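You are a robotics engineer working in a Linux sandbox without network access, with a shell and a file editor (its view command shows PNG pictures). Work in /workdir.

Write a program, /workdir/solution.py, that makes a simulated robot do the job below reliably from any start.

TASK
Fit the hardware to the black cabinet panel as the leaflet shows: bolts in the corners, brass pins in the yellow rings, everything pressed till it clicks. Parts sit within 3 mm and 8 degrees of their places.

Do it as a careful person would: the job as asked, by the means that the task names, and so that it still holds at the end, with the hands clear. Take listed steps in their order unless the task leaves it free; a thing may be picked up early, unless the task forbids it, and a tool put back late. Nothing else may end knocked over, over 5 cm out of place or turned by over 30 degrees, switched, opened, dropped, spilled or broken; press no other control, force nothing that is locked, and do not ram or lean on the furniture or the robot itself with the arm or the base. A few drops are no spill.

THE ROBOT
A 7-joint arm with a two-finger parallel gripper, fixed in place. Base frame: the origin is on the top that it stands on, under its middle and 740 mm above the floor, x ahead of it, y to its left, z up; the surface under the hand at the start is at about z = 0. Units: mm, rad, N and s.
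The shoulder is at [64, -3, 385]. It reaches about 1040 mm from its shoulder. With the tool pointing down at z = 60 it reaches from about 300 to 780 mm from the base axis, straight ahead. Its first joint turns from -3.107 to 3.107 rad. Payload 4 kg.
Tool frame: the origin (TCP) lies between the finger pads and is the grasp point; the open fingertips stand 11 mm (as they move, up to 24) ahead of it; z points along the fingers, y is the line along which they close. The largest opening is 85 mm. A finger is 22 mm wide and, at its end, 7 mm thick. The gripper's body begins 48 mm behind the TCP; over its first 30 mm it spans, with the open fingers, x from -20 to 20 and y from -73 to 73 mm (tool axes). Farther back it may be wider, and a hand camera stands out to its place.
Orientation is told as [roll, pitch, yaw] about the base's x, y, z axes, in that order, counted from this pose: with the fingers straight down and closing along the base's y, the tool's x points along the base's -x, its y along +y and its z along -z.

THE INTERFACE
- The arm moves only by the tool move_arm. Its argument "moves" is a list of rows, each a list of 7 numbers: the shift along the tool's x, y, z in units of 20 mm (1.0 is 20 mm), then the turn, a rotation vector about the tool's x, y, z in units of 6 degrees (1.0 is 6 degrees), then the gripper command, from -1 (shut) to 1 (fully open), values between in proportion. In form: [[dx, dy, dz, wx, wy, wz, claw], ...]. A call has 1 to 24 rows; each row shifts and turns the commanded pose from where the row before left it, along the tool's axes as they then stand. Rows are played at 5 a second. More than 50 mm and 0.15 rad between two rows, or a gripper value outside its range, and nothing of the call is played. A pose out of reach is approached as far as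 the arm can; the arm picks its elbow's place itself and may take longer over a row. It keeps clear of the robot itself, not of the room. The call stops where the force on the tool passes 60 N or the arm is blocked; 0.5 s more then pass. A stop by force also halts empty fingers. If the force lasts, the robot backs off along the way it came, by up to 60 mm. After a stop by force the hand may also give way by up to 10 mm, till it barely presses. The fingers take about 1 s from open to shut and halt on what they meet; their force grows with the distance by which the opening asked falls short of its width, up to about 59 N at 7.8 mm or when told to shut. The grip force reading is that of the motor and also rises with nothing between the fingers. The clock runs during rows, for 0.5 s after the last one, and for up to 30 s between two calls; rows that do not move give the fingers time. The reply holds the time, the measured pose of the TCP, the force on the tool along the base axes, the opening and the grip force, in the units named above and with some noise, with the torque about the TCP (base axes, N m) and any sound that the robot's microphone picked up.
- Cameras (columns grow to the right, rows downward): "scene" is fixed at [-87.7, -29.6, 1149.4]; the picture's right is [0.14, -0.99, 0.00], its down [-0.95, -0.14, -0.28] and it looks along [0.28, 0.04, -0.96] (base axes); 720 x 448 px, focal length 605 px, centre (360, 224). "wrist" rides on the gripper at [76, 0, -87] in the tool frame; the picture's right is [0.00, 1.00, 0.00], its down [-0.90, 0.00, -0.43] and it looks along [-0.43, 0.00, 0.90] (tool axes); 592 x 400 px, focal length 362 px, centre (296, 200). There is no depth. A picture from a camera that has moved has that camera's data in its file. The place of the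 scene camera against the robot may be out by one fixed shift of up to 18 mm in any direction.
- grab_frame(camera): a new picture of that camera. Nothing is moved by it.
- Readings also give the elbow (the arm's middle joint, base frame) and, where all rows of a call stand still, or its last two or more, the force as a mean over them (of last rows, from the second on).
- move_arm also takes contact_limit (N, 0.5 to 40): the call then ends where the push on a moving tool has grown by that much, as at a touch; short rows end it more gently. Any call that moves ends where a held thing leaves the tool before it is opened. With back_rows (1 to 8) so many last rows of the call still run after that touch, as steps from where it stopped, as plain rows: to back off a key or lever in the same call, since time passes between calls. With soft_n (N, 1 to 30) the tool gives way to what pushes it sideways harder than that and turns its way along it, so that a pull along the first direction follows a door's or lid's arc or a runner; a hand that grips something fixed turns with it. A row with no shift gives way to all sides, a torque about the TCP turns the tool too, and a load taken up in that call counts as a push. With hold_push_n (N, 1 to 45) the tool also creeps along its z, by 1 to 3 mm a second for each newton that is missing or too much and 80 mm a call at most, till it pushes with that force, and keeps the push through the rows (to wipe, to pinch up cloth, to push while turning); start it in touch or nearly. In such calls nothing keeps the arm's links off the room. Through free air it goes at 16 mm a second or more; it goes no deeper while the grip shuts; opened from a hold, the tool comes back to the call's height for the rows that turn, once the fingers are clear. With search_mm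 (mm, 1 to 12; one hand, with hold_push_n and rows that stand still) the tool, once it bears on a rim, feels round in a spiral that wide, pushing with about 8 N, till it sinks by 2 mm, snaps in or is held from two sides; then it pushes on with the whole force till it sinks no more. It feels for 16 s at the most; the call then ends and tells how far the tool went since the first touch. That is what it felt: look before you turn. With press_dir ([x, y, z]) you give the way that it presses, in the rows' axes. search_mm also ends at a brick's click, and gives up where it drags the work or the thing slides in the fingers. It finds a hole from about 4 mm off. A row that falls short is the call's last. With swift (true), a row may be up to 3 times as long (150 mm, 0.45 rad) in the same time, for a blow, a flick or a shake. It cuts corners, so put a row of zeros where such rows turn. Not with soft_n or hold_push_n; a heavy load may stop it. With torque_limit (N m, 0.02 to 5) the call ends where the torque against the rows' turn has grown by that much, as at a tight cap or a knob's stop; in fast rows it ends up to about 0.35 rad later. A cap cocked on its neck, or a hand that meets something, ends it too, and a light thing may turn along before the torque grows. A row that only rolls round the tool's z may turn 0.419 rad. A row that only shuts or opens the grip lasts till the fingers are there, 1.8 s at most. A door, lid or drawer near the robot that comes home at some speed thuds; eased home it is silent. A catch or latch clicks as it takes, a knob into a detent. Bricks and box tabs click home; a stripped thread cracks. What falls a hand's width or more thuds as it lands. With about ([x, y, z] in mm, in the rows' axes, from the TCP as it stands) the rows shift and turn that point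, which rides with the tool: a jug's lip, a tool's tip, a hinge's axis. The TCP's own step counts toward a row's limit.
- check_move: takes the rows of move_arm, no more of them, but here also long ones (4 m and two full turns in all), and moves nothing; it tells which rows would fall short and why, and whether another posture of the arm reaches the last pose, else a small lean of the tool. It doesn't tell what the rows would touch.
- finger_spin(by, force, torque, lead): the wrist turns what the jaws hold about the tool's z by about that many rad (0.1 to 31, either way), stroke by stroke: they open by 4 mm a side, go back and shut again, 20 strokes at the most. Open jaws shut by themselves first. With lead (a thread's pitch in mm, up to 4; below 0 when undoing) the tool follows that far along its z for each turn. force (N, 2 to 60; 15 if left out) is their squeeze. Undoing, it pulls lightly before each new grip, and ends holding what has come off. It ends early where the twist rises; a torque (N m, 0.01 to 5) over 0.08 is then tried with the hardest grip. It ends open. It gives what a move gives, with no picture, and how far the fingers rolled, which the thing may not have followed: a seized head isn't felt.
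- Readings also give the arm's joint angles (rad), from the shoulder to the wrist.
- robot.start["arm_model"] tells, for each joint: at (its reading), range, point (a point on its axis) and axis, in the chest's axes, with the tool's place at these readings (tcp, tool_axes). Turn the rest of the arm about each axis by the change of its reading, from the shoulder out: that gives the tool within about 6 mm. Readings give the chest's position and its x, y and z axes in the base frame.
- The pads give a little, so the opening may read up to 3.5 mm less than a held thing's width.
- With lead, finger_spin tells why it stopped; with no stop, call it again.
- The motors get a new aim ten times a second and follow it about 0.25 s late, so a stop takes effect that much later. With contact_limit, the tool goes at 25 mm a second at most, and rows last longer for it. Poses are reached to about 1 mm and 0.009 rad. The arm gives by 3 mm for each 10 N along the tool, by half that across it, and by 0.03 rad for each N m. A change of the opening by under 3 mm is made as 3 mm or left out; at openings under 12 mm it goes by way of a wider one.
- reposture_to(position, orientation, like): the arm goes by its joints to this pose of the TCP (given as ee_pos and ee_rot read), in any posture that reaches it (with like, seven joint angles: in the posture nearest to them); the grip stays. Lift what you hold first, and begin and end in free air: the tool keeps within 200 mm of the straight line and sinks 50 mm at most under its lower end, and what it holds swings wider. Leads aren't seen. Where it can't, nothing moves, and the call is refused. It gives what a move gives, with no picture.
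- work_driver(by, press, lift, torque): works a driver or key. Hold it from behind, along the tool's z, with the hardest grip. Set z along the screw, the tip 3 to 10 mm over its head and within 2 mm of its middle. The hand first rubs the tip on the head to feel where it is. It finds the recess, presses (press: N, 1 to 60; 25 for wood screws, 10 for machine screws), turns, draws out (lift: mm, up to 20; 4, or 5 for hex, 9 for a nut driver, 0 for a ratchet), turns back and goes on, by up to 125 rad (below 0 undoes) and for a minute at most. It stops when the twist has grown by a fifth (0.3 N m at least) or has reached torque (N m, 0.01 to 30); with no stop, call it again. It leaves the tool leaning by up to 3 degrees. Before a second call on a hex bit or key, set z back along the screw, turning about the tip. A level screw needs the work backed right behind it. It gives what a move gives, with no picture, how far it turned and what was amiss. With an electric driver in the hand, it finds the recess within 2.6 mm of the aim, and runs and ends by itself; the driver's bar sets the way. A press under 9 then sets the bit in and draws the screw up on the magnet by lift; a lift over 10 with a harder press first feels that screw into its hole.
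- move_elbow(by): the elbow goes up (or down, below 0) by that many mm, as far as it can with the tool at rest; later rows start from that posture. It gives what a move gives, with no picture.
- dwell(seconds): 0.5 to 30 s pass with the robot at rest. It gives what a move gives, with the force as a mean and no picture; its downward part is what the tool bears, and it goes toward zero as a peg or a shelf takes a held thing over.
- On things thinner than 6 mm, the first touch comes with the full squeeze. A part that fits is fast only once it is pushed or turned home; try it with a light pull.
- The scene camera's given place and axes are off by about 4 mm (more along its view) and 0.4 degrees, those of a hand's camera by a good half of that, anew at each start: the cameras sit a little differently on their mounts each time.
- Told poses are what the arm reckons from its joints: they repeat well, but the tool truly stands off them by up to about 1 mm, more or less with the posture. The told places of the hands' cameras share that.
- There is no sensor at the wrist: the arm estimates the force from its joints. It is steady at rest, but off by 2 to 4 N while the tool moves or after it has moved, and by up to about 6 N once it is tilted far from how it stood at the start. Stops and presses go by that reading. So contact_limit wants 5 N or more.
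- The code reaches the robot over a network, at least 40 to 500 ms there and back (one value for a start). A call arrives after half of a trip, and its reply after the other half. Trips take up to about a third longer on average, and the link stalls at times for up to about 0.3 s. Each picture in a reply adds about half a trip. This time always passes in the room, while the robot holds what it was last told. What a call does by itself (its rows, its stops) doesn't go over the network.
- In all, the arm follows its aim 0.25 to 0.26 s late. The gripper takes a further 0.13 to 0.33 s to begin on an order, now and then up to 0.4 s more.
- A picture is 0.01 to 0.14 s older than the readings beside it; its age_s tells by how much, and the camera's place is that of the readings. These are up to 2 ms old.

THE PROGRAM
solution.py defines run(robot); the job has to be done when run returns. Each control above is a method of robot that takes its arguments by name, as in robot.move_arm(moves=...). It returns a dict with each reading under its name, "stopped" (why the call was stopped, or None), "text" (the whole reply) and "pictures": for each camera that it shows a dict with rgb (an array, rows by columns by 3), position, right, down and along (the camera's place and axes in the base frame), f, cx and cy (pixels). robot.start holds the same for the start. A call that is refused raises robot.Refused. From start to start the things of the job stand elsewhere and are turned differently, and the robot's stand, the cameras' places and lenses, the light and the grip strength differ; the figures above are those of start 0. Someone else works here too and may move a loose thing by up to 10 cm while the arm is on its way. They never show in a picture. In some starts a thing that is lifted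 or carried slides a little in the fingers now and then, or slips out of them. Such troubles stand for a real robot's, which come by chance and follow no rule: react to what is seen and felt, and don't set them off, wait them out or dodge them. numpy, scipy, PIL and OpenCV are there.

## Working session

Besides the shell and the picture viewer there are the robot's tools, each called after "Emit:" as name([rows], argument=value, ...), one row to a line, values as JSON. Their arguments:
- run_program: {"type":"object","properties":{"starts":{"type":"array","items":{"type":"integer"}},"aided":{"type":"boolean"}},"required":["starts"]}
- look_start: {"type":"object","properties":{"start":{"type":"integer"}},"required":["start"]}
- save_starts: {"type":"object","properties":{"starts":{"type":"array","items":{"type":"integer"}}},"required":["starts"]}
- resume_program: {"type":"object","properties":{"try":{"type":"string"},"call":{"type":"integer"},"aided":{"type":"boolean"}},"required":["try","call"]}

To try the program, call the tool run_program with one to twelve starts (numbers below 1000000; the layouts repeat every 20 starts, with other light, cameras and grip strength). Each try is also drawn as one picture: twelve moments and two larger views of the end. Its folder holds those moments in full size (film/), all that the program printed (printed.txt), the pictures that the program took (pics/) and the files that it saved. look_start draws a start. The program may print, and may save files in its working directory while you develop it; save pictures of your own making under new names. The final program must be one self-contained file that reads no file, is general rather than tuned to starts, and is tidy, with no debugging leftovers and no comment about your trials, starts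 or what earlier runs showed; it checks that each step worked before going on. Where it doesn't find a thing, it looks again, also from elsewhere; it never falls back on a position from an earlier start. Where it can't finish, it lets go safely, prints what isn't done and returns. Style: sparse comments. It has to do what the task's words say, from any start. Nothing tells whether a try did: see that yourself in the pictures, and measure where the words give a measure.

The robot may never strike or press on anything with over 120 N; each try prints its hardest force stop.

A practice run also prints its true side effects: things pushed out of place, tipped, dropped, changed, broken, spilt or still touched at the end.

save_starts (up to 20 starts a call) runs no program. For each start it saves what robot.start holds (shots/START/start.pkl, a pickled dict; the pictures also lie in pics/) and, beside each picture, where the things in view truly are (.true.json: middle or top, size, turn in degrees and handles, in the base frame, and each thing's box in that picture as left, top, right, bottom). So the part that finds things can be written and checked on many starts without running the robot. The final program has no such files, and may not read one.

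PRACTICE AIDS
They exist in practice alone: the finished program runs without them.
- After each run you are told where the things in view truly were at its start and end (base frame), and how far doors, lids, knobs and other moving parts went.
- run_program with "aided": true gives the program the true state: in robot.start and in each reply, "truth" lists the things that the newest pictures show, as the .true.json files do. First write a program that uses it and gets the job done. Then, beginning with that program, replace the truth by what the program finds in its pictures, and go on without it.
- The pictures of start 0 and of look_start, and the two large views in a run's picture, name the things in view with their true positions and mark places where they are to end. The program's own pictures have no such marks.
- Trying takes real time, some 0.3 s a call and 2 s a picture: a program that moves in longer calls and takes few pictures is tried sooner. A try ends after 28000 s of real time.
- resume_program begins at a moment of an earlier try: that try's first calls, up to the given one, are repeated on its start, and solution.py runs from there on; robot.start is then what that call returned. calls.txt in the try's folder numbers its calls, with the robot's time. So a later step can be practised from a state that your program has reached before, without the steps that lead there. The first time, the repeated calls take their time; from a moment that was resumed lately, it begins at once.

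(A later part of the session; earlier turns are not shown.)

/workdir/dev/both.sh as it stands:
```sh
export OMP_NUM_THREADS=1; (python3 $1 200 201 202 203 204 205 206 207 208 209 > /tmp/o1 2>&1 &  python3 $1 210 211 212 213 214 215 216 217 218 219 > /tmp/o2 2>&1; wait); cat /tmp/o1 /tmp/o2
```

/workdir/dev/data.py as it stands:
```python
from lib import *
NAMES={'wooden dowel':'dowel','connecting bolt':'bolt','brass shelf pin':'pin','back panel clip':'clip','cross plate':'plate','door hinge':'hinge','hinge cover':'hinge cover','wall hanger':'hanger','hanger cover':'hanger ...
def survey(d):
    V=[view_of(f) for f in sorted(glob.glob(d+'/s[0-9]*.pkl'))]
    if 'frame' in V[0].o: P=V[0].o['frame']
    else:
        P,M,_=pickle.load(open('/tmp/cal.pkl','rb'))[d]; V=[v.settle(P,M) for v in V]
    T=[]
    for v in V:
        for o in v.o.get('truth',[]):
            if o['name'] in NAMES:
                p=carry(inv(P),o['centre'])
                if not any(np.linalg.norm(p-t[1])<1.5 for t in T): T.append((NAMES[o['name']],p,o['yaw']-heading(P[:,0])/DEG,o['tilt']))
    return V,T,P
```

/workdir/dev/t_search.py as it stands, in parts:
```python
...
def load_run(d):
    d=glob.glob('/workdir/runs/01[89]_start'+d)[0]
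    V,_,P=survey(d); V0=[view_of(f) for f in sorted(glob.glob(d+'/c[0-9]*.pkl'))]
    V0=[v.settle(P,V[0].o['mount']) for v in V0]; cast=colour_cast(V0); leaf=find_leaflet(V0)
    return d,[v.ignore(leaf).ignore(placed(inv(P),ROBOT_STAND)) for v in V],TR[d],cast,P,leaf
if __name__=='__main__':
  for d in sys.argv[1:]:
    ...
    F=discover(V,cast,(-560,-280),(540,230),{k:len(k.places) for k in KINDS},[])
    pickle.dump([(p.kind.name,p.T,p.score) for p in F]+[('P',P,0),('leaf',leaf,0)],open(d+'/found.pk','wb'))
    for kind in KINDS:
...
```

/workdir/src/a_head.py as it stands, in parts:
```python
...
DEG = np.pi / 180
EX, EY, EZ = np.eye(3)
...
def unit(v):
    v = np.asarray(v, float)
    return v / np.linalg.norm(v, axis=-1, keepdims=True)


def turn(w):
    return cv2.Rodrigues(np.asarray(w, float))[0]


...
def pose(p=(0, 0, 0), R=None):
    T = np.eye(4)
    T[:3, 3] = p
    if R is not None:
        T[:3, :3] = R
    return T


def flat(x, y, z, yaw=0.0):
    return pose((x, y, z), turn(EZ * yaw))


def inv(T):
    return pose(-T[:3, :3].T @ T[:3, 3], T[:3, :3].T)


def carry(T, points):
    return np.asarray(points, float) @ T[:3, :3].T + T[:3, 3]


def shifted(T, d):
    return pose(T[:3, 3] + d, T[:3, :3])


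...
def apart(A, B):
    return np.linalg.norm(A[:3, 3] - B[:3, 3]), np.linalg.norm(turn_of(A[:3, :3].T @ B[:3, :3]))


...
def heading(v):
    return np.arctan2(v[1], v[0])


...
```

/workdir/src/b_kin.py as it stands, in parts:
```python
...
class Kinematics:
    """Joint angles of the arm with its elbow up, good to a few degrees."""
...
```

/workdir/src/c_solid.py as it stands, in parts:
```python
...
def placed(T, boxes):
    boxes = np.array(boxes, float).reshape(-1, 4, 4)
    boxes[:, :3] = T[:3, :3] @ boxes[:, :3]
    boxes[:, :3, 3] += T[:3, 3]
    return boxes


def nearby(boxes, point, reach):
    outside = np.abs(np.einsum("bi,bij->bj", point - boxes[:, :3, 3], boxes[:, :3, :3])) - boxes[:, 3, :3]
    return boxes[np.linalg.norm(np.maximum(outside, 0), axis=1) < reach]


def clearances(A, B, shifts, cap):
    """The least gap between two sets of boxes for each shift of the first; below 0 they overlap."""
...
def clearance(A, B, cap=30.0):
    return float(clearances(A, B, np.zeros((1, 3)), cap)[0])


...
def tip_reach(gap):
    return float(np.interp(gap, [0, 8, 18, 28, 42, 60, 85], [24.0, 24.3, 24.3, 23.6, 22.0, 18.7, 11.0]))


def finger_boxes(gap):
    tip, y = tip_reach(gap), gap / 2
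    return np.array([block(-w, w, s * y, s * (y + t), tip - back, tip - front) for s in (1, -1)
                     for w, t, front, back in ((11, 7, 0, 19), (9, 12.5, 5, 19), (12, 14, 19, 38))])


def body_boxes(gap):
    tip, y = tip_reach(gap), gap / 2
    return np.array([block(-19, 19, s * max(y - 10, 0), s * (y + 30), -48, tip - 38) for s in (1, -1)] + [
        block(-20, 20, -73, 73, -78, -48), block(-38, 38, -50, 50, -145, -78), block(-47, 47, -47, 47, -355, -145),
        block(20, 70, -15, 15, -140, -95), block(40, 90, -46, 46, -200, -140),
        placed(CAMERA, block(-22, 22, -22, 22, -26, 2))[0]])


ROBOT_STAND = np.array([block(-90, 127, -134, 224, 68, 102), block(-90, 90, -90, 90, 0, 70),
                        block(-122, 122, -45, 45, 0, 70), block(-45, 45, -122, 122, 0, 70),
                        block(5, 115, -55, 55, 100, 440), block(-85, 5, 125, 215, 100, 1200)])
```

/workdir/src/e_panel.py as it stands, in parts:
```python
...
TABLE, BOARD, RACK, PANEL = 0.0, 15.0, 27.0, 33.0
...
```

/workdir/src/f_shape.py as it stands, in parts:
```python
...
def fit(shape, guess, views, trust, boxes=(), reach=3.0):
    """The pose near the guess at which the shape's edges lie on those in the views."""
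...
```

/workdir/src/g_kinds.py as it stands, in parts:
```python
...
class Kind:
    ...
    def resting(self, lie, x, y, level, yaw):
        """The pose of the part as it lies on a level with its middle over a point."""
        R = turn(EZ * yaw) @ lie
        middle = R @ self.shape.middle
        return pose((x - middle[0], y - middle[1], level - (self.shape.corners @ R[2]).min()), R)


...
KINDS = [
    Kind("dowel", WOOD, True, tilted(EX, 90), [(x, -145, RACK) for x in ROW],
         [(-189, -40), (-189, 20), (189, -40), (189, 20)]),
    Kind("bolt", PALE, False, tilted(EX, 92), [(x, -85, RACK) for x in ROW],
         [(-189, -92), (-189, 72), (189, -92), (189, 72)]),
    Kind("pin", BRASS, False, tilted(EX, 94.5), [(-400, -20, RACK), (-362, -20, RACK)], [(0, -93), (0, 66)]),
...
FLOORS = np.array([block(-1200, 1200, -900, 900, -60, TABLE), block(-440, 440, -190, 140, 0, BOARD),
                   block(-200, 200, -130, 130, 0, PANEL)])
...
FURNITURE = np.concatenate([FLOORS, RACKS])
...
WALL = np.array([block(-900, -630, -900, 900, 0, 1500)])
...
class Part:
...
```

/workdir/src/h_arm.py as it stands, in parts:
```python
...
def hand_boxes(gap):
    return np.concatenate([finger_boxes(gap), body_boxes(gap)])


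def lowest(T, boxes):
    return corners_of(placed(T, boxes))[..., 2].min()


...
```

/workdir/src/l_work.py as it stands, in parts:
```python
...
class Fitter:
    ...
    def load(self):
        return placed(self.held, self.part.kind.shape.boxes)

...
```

```bash
cd /workdir && cp -r src src_v1 && cat > src/k_grasp.py <<'E'


# ---------------------------------------------------------------- choosing grasps

class Hold:
    """Two opposite faces of a part, given by the axis across them and the spans of the box between them."""

    def __init__(self, axis, *spans):
        low, high = np.array(spans, float).T
        self.axis, self.width, self.middle = axis, (high - low) @ axis, axis * (low + high) / 2
        sizes = (high - low) * (1 - axis)
        counts = (sizes / (0.5 if np.sort(sizes)[1] < 5 else 1.5)).astype(int) + 1
        self.points = np.array(list(itertools.product(*map(np.linspace, low, high, counts)))) * (1 - axis)


HOLDS = {
    "dowel": [Hold(EX, (-3.9, 3.9), (0, 0), (-10.8, 16.8))],
    "bolt": [Hold(EX, (-3.9, 3.9), (0, 0), (1.6, 25.7))],
    "pin": [Hold(EX, (-3.9, 3.9), (0, 0), (1.3, 13))],
    "clip": [Hold(axis, (-14, 14), (-7, 7), (0, 16.2)) for axis in (EY, EX)],
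    "plate": [Hold(axis, (-6, 6), (-20, 20), (0, 9)) for axis in (EX, EY)],
    "hinge": [Hold(EX, (-9, 9), (-23.4, 25.8), (4, 18))],
    "hinge cover": [Hold(axis, (-8.7, 8.7), (-16.8, 16.8), (18, 26.4)) for axis in (EX, EY)],
    "hanger": [Hold(axis, (-18, 18), (-26, 26), (0, 16.5)) for axis in (EX, EY)],
    "hanger cover": [Hold(axis, (-20.8, 20.8), (-28.8, 28.8), (1, 20.5)) for axis in (EX, EY)],
}
# Holds that only do for moving a part to a better spot.
ROUGH_HOLDS = {
    "dowel": [Hold(EZ, (-2, 2), (-2, 2), (-12, 18))],
    "bolt": [Hold(EX, (-4.9, 4.9), (0, 0), (-8, 25)), Hold(EZ, (-2, 2), (-2, 2), (-10, 34.6))],
    "pin": [Hold(EX, (-4.9, 4.9), (0, 0), (-1, 11)), Hold(EZ, (-1.5, 1.5), (-1.5, 1.5), (-9, 14))],
    "clip": [Hold(EZ, (-10, 10), (-2, 2), (-9, 16.2))],
    "plate": [Hold(EX, (-25.2, 25.2), (-4, 4), (0, 3.8)), Hold(EZ, (-4, 4), (-20, 20), (0, 10.5))],
    "hinge": [Hold(EZ, (-5, 5), (-13, 13), (4, 22)), Hold(EX, (-8.5, 8.5), (-50, -23), (6, 13))],
    "hinge cover": [Hold(EZ, (-8, 8), (-16, 16), (18, 26.8))],
    "hanger": [Hold(EZ, (-16, 16), (-10, 10), (0, 18.5))],
    "hanger cover": [Hold(EZ, (-20, 20), (-28, 28), (1, 21))],
}
STARTED = {"dowel": 5.0, "pin": 3.0}


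class Grasp:
    """A way to take a part at T: the tool's pose as it comes, its pose G in the part's frame once it holds."""

    def __init__(self, cost, T, tool, G, width, opening):
        self.cost, self.T, self.tool, self.G, self.width, self.opening = cost, T, tool, G, width, opening
        self.entry = None


def same_poses(kind, T):
    """The poses that look like T and lend themselves to a grasp across the part's x axis."""
    if not kind.round:
        return [T]
    poses = []
    for end in (1, -1) if kind.twin else (1,):
        z, middle = T[:3, 2] * end, carry(T, kind.shape.middle)
        level = heading(z) + np.pi / 2 if abs(z[2]) < 0.999 else 0.0
        for yaw in level + np.arange(12) * np.pi / 12:
            x = np.array([np.cos(yaw), np.sin(yaw), 0])
            if abs(x @ z) < 0.2 and (z[2] > -0.7 or not kind.twin) and (abs(z[2]) > 0.9 or yaw == level):
                R = np.column_stack([unit(x - z * (x @ z)), unit(np.cross(z, x)), z])
                poses.append(pose(middle - R @ kind.shape.middle, R))
    return poses


def pad_places(kind, hold, R):
    """Places of the tool with these axes in a part's frame, and how poorly each holds the part."""
    across, along = hold.points @ R[:, 0], hold.points @ R[:, 2]
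    a, b = (grid.ravel() for grid in np.meshgrid(
        across.mean() + np.arange(-21, 21.1, 1.5), np.arange(along.min() + 2.5, along.max() + 4, 0.5)))
    touch = (np.abs(across - a[:, None]) < 10.5) & (b[:, None] - along > 0.5) & (b[:, None] - along < 28)
    count = touch.sum(axis=1) + 1e-9
    centre = touch @ hold.points / count[:, None]
    spread = np.sqrt(np.maximum(touch @ np.sum(hold.points ** 2, axis=1) / count - np.sum(centre ** 2, axis=1), 1e-3))
    depth = np.max(np.where(touch, b[:, None] - along, 0), axis=1)
    cost = (5 / spread + 2 / (depth + 0.1) + np.linalg.norm(centre[:, :2], axis=1) / 8
            + np.abs(centre @ R[:, 0] - a) / 40)
    return hold.middle + np.outer(a, R[:, 0]) + np.outer(b - tip_reach(hold.width), R[:, 2]), cost


def pinches(kind, T, hold, rest):
    """Tool axes, places and costs in a part's frame that suit it at T and keep off the panel with it at rest."""
    ups = np.array([T[2, :3], rest[2, :3]])
    if np.abs(ups @ hold.axis).max() > 0.62:
        return
    down = -unit(ups[1] - hold.axis * (ups[1] @ hold.axis))
    for pitch, side in itertools.product(np.arange(-70, 71, 10) * DEG, (1, -1)):
        z = turn(hold.axis * pitch) @ down
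        R = np.column_stack([np.cross(side * hold.axis, z), side * hold.axis, z])
        leans = np.arccos(np.clip(-ups @ z, -1, 1))
        if leans.max() > 73 * DEG or leans.sum() > np.arccos(np.clip(ups[0] @ ups[1], -1, 1)) + 85 * DEG:
            continue
        places, cost = pad_places(kind, hold, R)
        heights = places @ ups[1] - PANEL
        keep = ((heights + lowest(rest @ pose(R=R), finger_boxes(hold.width)) > 0.7) & (cost < 7)
                & (heights + lowest(rest @ pose(R=R), body_boxes(hold.width + 9)) > 6))
        if keep.any():
            yield R, places[keep], cost[keep] + leans @ (0.4, 1)


def grasps(kind, T, obstacles, rest, rough=False):
    """The ways to take a part at T, best first; rough ones may twist it square as the fingers shut."""
    found = []
    obstacles = nearby(obstacles, T[:3, 3], 450)
    for T, hold in itertools.product(same_poses(kind, T), HOLDS[kind.name] + ROUGH_HOLDS[kind.name] * rough):
        boxes = kind.shape.boxes
        jutting = boxes[boxes[:, 3, :3] @ hold.axis + np.abs((boxes[:, :3, 3] - hold.middle) @ hold.axis)
                        > hold.width / 2 + 0.15]
        skews = (0,) if not rough else (0, 10, -10) if hold.width > 20 else (0, 12, -12, 24, -24, 34, -34)
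        tips, body = finger_boxes(hold.width), body_boxes(hold.width + 9)
        for (R, places, cost), skew in itertools.product(pinches(kind, T, hold, rest), skews):
            G = pose(places.mean(axis=0), R)
            shifts = places - G[:3, 3]
            centre = pose(carry(T, hold.middle + hold.points.mean(axis=0)))
            squared = centre @ flat(0, 0, 0, skew * DEG) @ inv(centre) @ T
            tool, moves = squared @ G, shifts @ squared[:3, :3].T
            spare = clearances(placed(tool, body), obstacles, moves, 20)
            cost = cost + abs(skew) / 15 + np.where(spare > 5, 3 / np.maximum(spare, 5), np.inf)
            cost[clearances(placed(G, tips), jutting, shifts, 3) < 0.8] = np.inf
            best = None
            for extra, penalty in ((9, 0), (5, 0.5), (14, 0.5), (20, 0.7))[:4 if skew else 2]:
                if cost.min() + penalty >= (best.cost if best else np.inf):
                    break
                spread = placed(tool, finger_boxes(hold.width + extra))
                spare = np.minimum(clearances(np.concatenate([placed(tool, tips), spread]), obstacles, moves, 3),
                                   clearances(spread, placed(T, boxes if skew else jutting), moves, 3))
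                total = cost + penalty + np.where(spare > 0.7, 0.5 / np.maximum(spare, 0.7), np.inf)
                k = np.argmin(total)
                if total[k] < (best.cost if best else np.inf):
                    best = Grasp(total[k], T, shifted(tool, moves[k]), shifted(G, shifts[k]), hold.width, hold.width + extra)
            if best:
                found.append(best)
    return sorted(found, key=lambda grasp: grasp.cost)


def cheapest(options, count):
    return sorted((option for option in options if np.isfinite(option[0])), key=lambda option: option[0])[:count]


class Planner:
    """Finds grasps that the arm can reach both where a part lies and where it has to go."""

    def __init__(self, kin, obstacles):
        self.kin, self.obstacles = kin, obstacles

    def pose_cost(self, tool, opening):
        strain = self.kin.strain(tool)
        if not np.isfinite(strain):
            return np.inf
        body = clearance(placed(tool, body_boxes(opening)), self.obstacles, 20)
        if body < 5 or clearance(placed(tool, finger_boxes(opening)), self.obstacles, 3) < 0.4:
            return np.inf
        return 1.5 * strain + 3 / body

    def free(self, tool, shift, boxes, least=0.4):
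        """Whether the tool with these boxes can make a straight move."""
        moves = np.outer(np.linspace(0.15, 1, 7), shift)
        return (np.isfinite(self.kin.strain(shifted(tool, shift)))
                and clearances(placed(tool, boxes), self.obstacles, moves, 3).min() > least)

    def way_out(self, tool, opening, length=30):
        """A straight way for the open hand to or from a pose, or None."""
        for way in (-tool[:3, 2], unit(EZ - tool[:3, 2]), EZ):
            if way[2] > 0.55 and self.free(tool, way * length, hand_boxes(opening)):
                return way * length
        return None

    def way_round(self, tool, boxes):
        """The level shift that takes the hand and its load out from under whatever overhangs them."""
        for length, angle in itertools.product((0, 30, 55, 85), np.arange(12) * np.pi / 6):
            shift = turn(EZ * angle) @ EX * length
            column = shift + np.outer(np.arange(0, 121, 10), EZ)
            if (clearances(placed(tool, boxes), self.obstacles, column[2:], 9).min() > 5
                    and (not length or self.free(tool, shift, boxes, 2))):
                return shift
        return np.zeros(3)

    def pick_cost(self, grasp):
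        strain = self.kin.strain(grasp.tool)
        if np.isfinite(strain) and self.free(grasp.tool, EZ * 25, hand_boxes(grasp.width)):
            grasp.entry = self.way_out(grasp.tool, grasp.opening)
        return np.inf if grasp.entry is None else grasp.cost + 1.5 * strain

    def seat(self, kind, place, G, width):
        """The cost and the pose of the easiest way round to put a part, held so, on its place."""
        count = 24 if kind.round else 2 if kind.twin else 1
        seats = [place @ flat(0, 0, 0, k * 2 * np.pi / count) for k in range(count)]
        lift = EZ * STARTED.get(kind.name, 0)
        costs = [self.pose_cost(shifted(T @ G, lift), width + 7) + 0.5 * self.kin.strain(shifted(T @ G, EZ * 40))
                 for T in seats]
        return min(costs), seats[int(np.argmin(costs))]

    def direct(self, kind, T, place):
        """The cost and the grasp for taking a part straight to its place; no grasp if there is none."""
        best = np.inf, None
        for grasp in grasps(kind, T, self.obstacles, shifted(place, EZ * STARTED.get(kind.name, 0))):
            if grasp.cost < best[0]:
                cost = self.pick_cost(grasp)
                cost += self.seat(kind, place, grasp.G, grasp.width)[0] if cost < best[0] else 0
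                best = min(best, (cost, grasp), key=lambda option: option[0])
        return best

    def staged(self, kind, T, place):
        """The cost, the grasp and the pose on the panel from which a part is easier to fit."""
        for rough in (False, True):
            rests = [kind.resting(lie, 0, 0, PANEL, 0) for lie in (kind.lies + [T[:3, :3]] * (rough and not kind.round))]
            best = cheapest([option for rest in rests for option in self.stagings(kind, T, place, rest, rough)], 1)
            if best:
                return best[0]
        return np.inf, None, None

    def stagings(self, kind, T, place, rest, rough):
        firsts = cheapest([(self.pick_cost(grasp), grasp) for grasp in grasps(kind, T, self.obstacles, rest, rough)[:40]], 4)
        if not firsts:
            return
        seconds = grasps(kind, rest, FLOORS, shifted(place, EZ * STARTED.get(kind.name, 0)))[:16]
        seconds = cheapest([(grasp.cost + self.seat(kind, place, grasp.G, grasp.width)[0], grasp) for grasp in seconds], 3)
        for x, y, yaw in itertools.product((0, -70, 70), (-15, 20), np.arange(12) * np.pi / 6):
            spot = flat(x, y, 0, yaw)
            if clearance(placed(shifted(spot @ rest, EZ * 30), kind.shape.boxes), self.obstacles) < 20:
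                continue
            then = min([cost + self.pose_cost(spot @ grasp.tool, grasp.opening) for cost, grasp in seconds]
                       + [11 - 2 * rest[2, 2]])
            for cost, grasp in firsts:
                yield then + 0.3 * (cost + self.pose_cost(spot @ rest @ grasp.G, grasp.width + 7)), grasp, spot @ rest
E
sed -i 's/def pad_places(kind, hold, R)/def pad_places(hold, R)/; s/pad_places(kind, hold, R)/pad_places(hold, R)/; s/def pinches(kind, T, hold, rest)/def pinches(T, hold, rest)/; s/pinches(kind, T, hold, rest)/pinches(T, hold, rest)/' src/k_grasp.py
cat > dev/t_plan.py <<'E'
from data import *
K={k.name:k for k in KINDS}
st=pickle.load(open(sorted(glob.glob('/workdir/shots/*/start.pkl'))[0],'rb'))
def scene(d):
    d=glob.glob('/workdir/runs/01[89]_start'+d)[0]; F=pickle.load(open(d+'/found.pk','rb')); P,leaf=F[-2][1],F[-1][1]
    parts=[Part(K[n],T,s) for n,T,s in F[:-2]]; kin=Kinematics(st); kin.frame=P
    return parts,kin,np.concatenate([FURNITURE,WALL,leaf,placed(inv(P),ROBOT_STAND)])
lean=lambda T:int(round(np.arccos(np.clip(-T[2,2],-1,1))/DEG))*(1 if T[2,0]>-0.01 else -1)
if __name__=='__main__':
  for d in sys.argv[1:]:
    parts,kin,fixed=scene(d); t=time.time(); line=d
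    for kind in KINDS:
        line+=' '+kind.name[:2]+kind.name[6:8].strip()+':'
        todo=[p for p in parts if p.kind is kind]
        for place in kind.places:
            opts=[]
            for part in todo:
                pl=Planner(kin,np.concatenate([fixed]+[p.boxes for p in parts if p is not part]))
                c,g=pl.direct(kind,part.T,place); s=' %.1f'%c if g else ' '
                if g is not None:
                    a,b=lean(g.tool),lean(pl.seat(kind,place,g.G,g.width)[1]@g.G)
                    if abs(a)>26 or abs(b)>26: s+='(%d,%d)'%(a,b)
                if c>4.5:
                    c2,g,T=pl.staged(kind,part.T,place); s+='>%.1f'%c2; c=min(c,c2)
                    if g is None: s+=str(np.round(part.middle).astype(int)).replace(' ','_')
                    elif apart(g.tool,g.T@g.G)[1]>0.01 or g.width not in [h.width for h in HOLDS[kind.name]]: s+='r%.0f/%.0f'%(g.width,apart(g.tool,g.T@g.G)[1]/DEG)
                opts.append((c,s,part))
            if not opts: continue
            c,s,part=min(opts,key=lambda o:o[0]); todo.remove(part); line+=s
            part.T=place
    print(line,'%.0fs'%(time.time()-t),flush=True)
E
time sh dev/both.sh dev/t_plan.py
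```

```text
200 do: 1.9 5.2(-20,70)>6.5 6.1(-20,70)>6.5 7.7(-30,60)>6.8 bo: 1.3 1.3 1.8 1.4 pi: >7.0r10/0 >7.2 cl: 1.3 >2.7 pl: 2.3 4.3(1,-30) hi: 2.6 5.2(-45,-40)>2.8 hico: 2.0 2.6 ha: 1.6 hac: 1.5 15s
201 do: 1.9 1.9 6.2(-20,70)>6.5 6.8(-20,70)>6.5 bo: 1.4 1.4 1.7 1.4 pi: >7.0r10/0 >7.2 cl: 1.3 >2.8 pl: 2.3 4.1(33,-20) hi: 1.5 4.1 hico: 1.7 2.5 ha: 1.6 hac: 1.5 16s
202 do: 1.9 1.9 >7.3 >7.9r8/12 bo: 1.4 1.3 1.6 1.3 pi: >7.1r10/0 >9.0 cl: 1.3 >11.7 pl: 2.7 4.0(33,-20) hi: >2.4 3.3 hico: 2.1 2.5 ha: 1.6 hac: 1.5 16s
203 do: 2.6 >6.6 >6.7 7.5(-30,60)>7.3 bo: 1.9 1.3 1.7 1.7 pi: >7.3 >7.5 cl: 1.3 >3.2 pl: 3.4 1.8 hi: 2.0 1.4 hico: 2.5 1.7 ha: 1.6 hac: 1.5 14s
204 do: 6.3(-20,70)>6.5 6.8(-20,70)>6.5 6.7(-20,70)>6.5 >7.4r30/0 bo: 1.3 1.3 1.9 1.3 pi: >7.0r10/0 >7.0r10/0 cl: 1.3 >3.2 pl: 2.3 3.0(-10,-30) hi: 1.8 2.0 hico: 2.0 2.6 ha: 1.6 hac: 1.5 19s
205 do: 1.9 5.4(-20,70)>6.5 6.6(-20,70)>6.6 >7.6r30/10 bo: 1.3 1.3 1.8 1.4 pi: >7.3 >7.8 cl: 1.4 >2.6 pl: 2.3 3.2(-30,-30) hi: 1.8 >2.6 hico: 2.0 2.5 ha: 1.6 hac: 1.5 18s
206 do: 1.9 7.0(-20,70)>6.5 >6.5 6.8(-20,70)>6.7 bo: 1.3 1.3 1.6 1.4 pi: 9.6(55,-40)>7.6 >7.6r10/24 cl: 1.3 1.3 pl: 2.3(-31,0) 3.4 hi: 1.5 2.1 hico: 1.7 2.5 ha: 1.6 hac: 1.5 15s
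207 do: 6.4(-20,70)>6.5 7.2(-30,60)>6.7 8.6(-20,70)>6.5 >7.5 bo: 1.4 1.4 2.0 1.4 pi: >7.1r10/0 >7.1r10/0 cl: 1.3 >2.6 pl: 1.9 3.4 hi: 1.5 6.3(-56,-40)>2.5 hico: 1.7 2.5 ha: 1.6 hac: 1.5 15s
208 do: 2.6 2.6 6.4(-20,70)>6.6 6.6(-20,70)>6.6 bo: 2.0 1.3 1.7 1.7 pi: 5.1>8.5 >7.3 cl: >2.7 >8.7 pl: 3.4 >3.3 hi: >2.5 4.5 hico: 2.5 1.8 ha: 1.8(-30,0) hac: 1.5 16s
209 do: 7.1(-20,70)>6.6 >7.1r30/0 >7.1r30/0 >7.4r30/10 bo: 1.3 1.4 1.9 1.4 pi: >7.3 >7.3 cl: 1.4 >2.6 pl: 2.2(-31,0) >11.9 hi: 1.5 >2.7 hico: 1.7 2.6 ha: >3.2 hac: 1.5 21s
210 do: 2.5 5.1(-20,70)>6.6 >7.0 >7.9 bo: 1.9 1.3 1.7 1.7 pi: 11.0(-54,40)>7.5 >8.1r23/10 cl: 1.3 1.4 pl: 3.4 2.0 hi: 2.0 1.5 hico: 2.5 1.7 ha: 1.6 hac: 2.1 13s
211 do: 2.6 7.7(-30,60)>6.6 8.2(-30,60)>6.6 >6.8 bo: 1.9 1.3 1.7 1.7 pi: >7.5r10/12 >9.2 cl: 1.3 >8.4r25/0 pl: 3.3 1.8 hi: 1.9 1.5 hico: 2.6 1.7 ha: 1.6 hac: 1.5 16s
212 do: 2.3 6.3(-20,70)>6.6 6.6(-20,70)>6.6 >7.9r30/10 bo: 2.0 1.4 1.7 1.7 pi: >7.7 >8.2r23/10 cl: 1.3 1.4 pl: 3.4 1.8 hi: 2.0 1.4 hico: 2.6 1.7 ha: 1.6 hac: 1.5 15s
213 do: 1.9 1.9 7.0(-20,70)>6.5 >7.2r30/0 bo: 1.3 1.3 1.8 1.3 pi: >7.2 >8.0r23/10 cl: 1.3 >2.6 pl: 2.3 3.4 hi: 1.8 2.0 hico: 2.0 2.6 ha: 3.0 hac: 1.5 19s
214 do: 1.9 1.9 >6.5 7.3(-20,70)>6.6 bo: 1.4 1.4 2.0 1.4 pi: >7.3 >7.3 cl: 1.3 >2.6 pl: 1.8 3.3(-27,-30) hi: 1.4 2.0 hico: 1.7 2.6 ha: 1.6 hac: 1.5 16s
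215 do: 6.5(50,-40)>6.5 6.2(-20,70)>6.5 >6.8 >inf[-225__-16___19] bo: 1.3 1.3 1.9 1.3 pi: >7.1r10/0 >7.2r10/0 cl: 1.3 >2.6 pl: 2.3(-45,0) 3.5(36,-30) hi: 1.4 2.0 hico: 1.7 2.5 ha: >3.1 hac: 1.5 19s
216 do: 2.3 6.3(-20,70)>6.6 6.9(-20,70)>6.6 >7.5 bo: 1.9 1.3 1.6 1.7 pi: >7.1r10/0 >8.0r23/0 cl: 1.3 1.3 pl: 3.4 2.0 hi: 2.0 1.5 hico: 2.5 1.8 ha: 2.2(-36,-10) hac: 1.5 14s
217 do: 2.3 2.5 2.6 >7.4 bo: 1.9 1.3 1.7 1.7 pi: 10.3(55,-40)>7.3 >7.4 cl: 1.4 >9.4 pl: 3.3 1.8 hi: 2.0 1.9 hico: 2.5 1.7 ha: 1.6 hac: 1.5 13s
218 do: 1.9 6.5(-20,70)>6.5 8.0(-20,70)>6.5 7.3(50,-40)>7.0 bo: 1.3 1.3 1.9 1.3 pi: >7.3 >7.3 cl: 1.3 >13.3 pl: 2.2(-31,0) 5.8(-9,-40)>4.8 hi: 1.4 >2.8 hico: 1.7 2.6 ha: 1.6 hac: 1.5 16s
219 do: 1.9 6.4(-20,70)>6.5 6.3(-20,70)>6.6 >8.1r30/0 bo: 1.4 1.4 1.7 >7.1 pi: >7.2 >7.2 cl: 1.3 >3.8 pl: 2.6 >5.1 hi: 1.9 >2.5 hico: 2.1 2.5 ha: 1.8 hac: 1.5 16s
real	2m45.310s
user	5m21.462s
sys	0m0.619s
```

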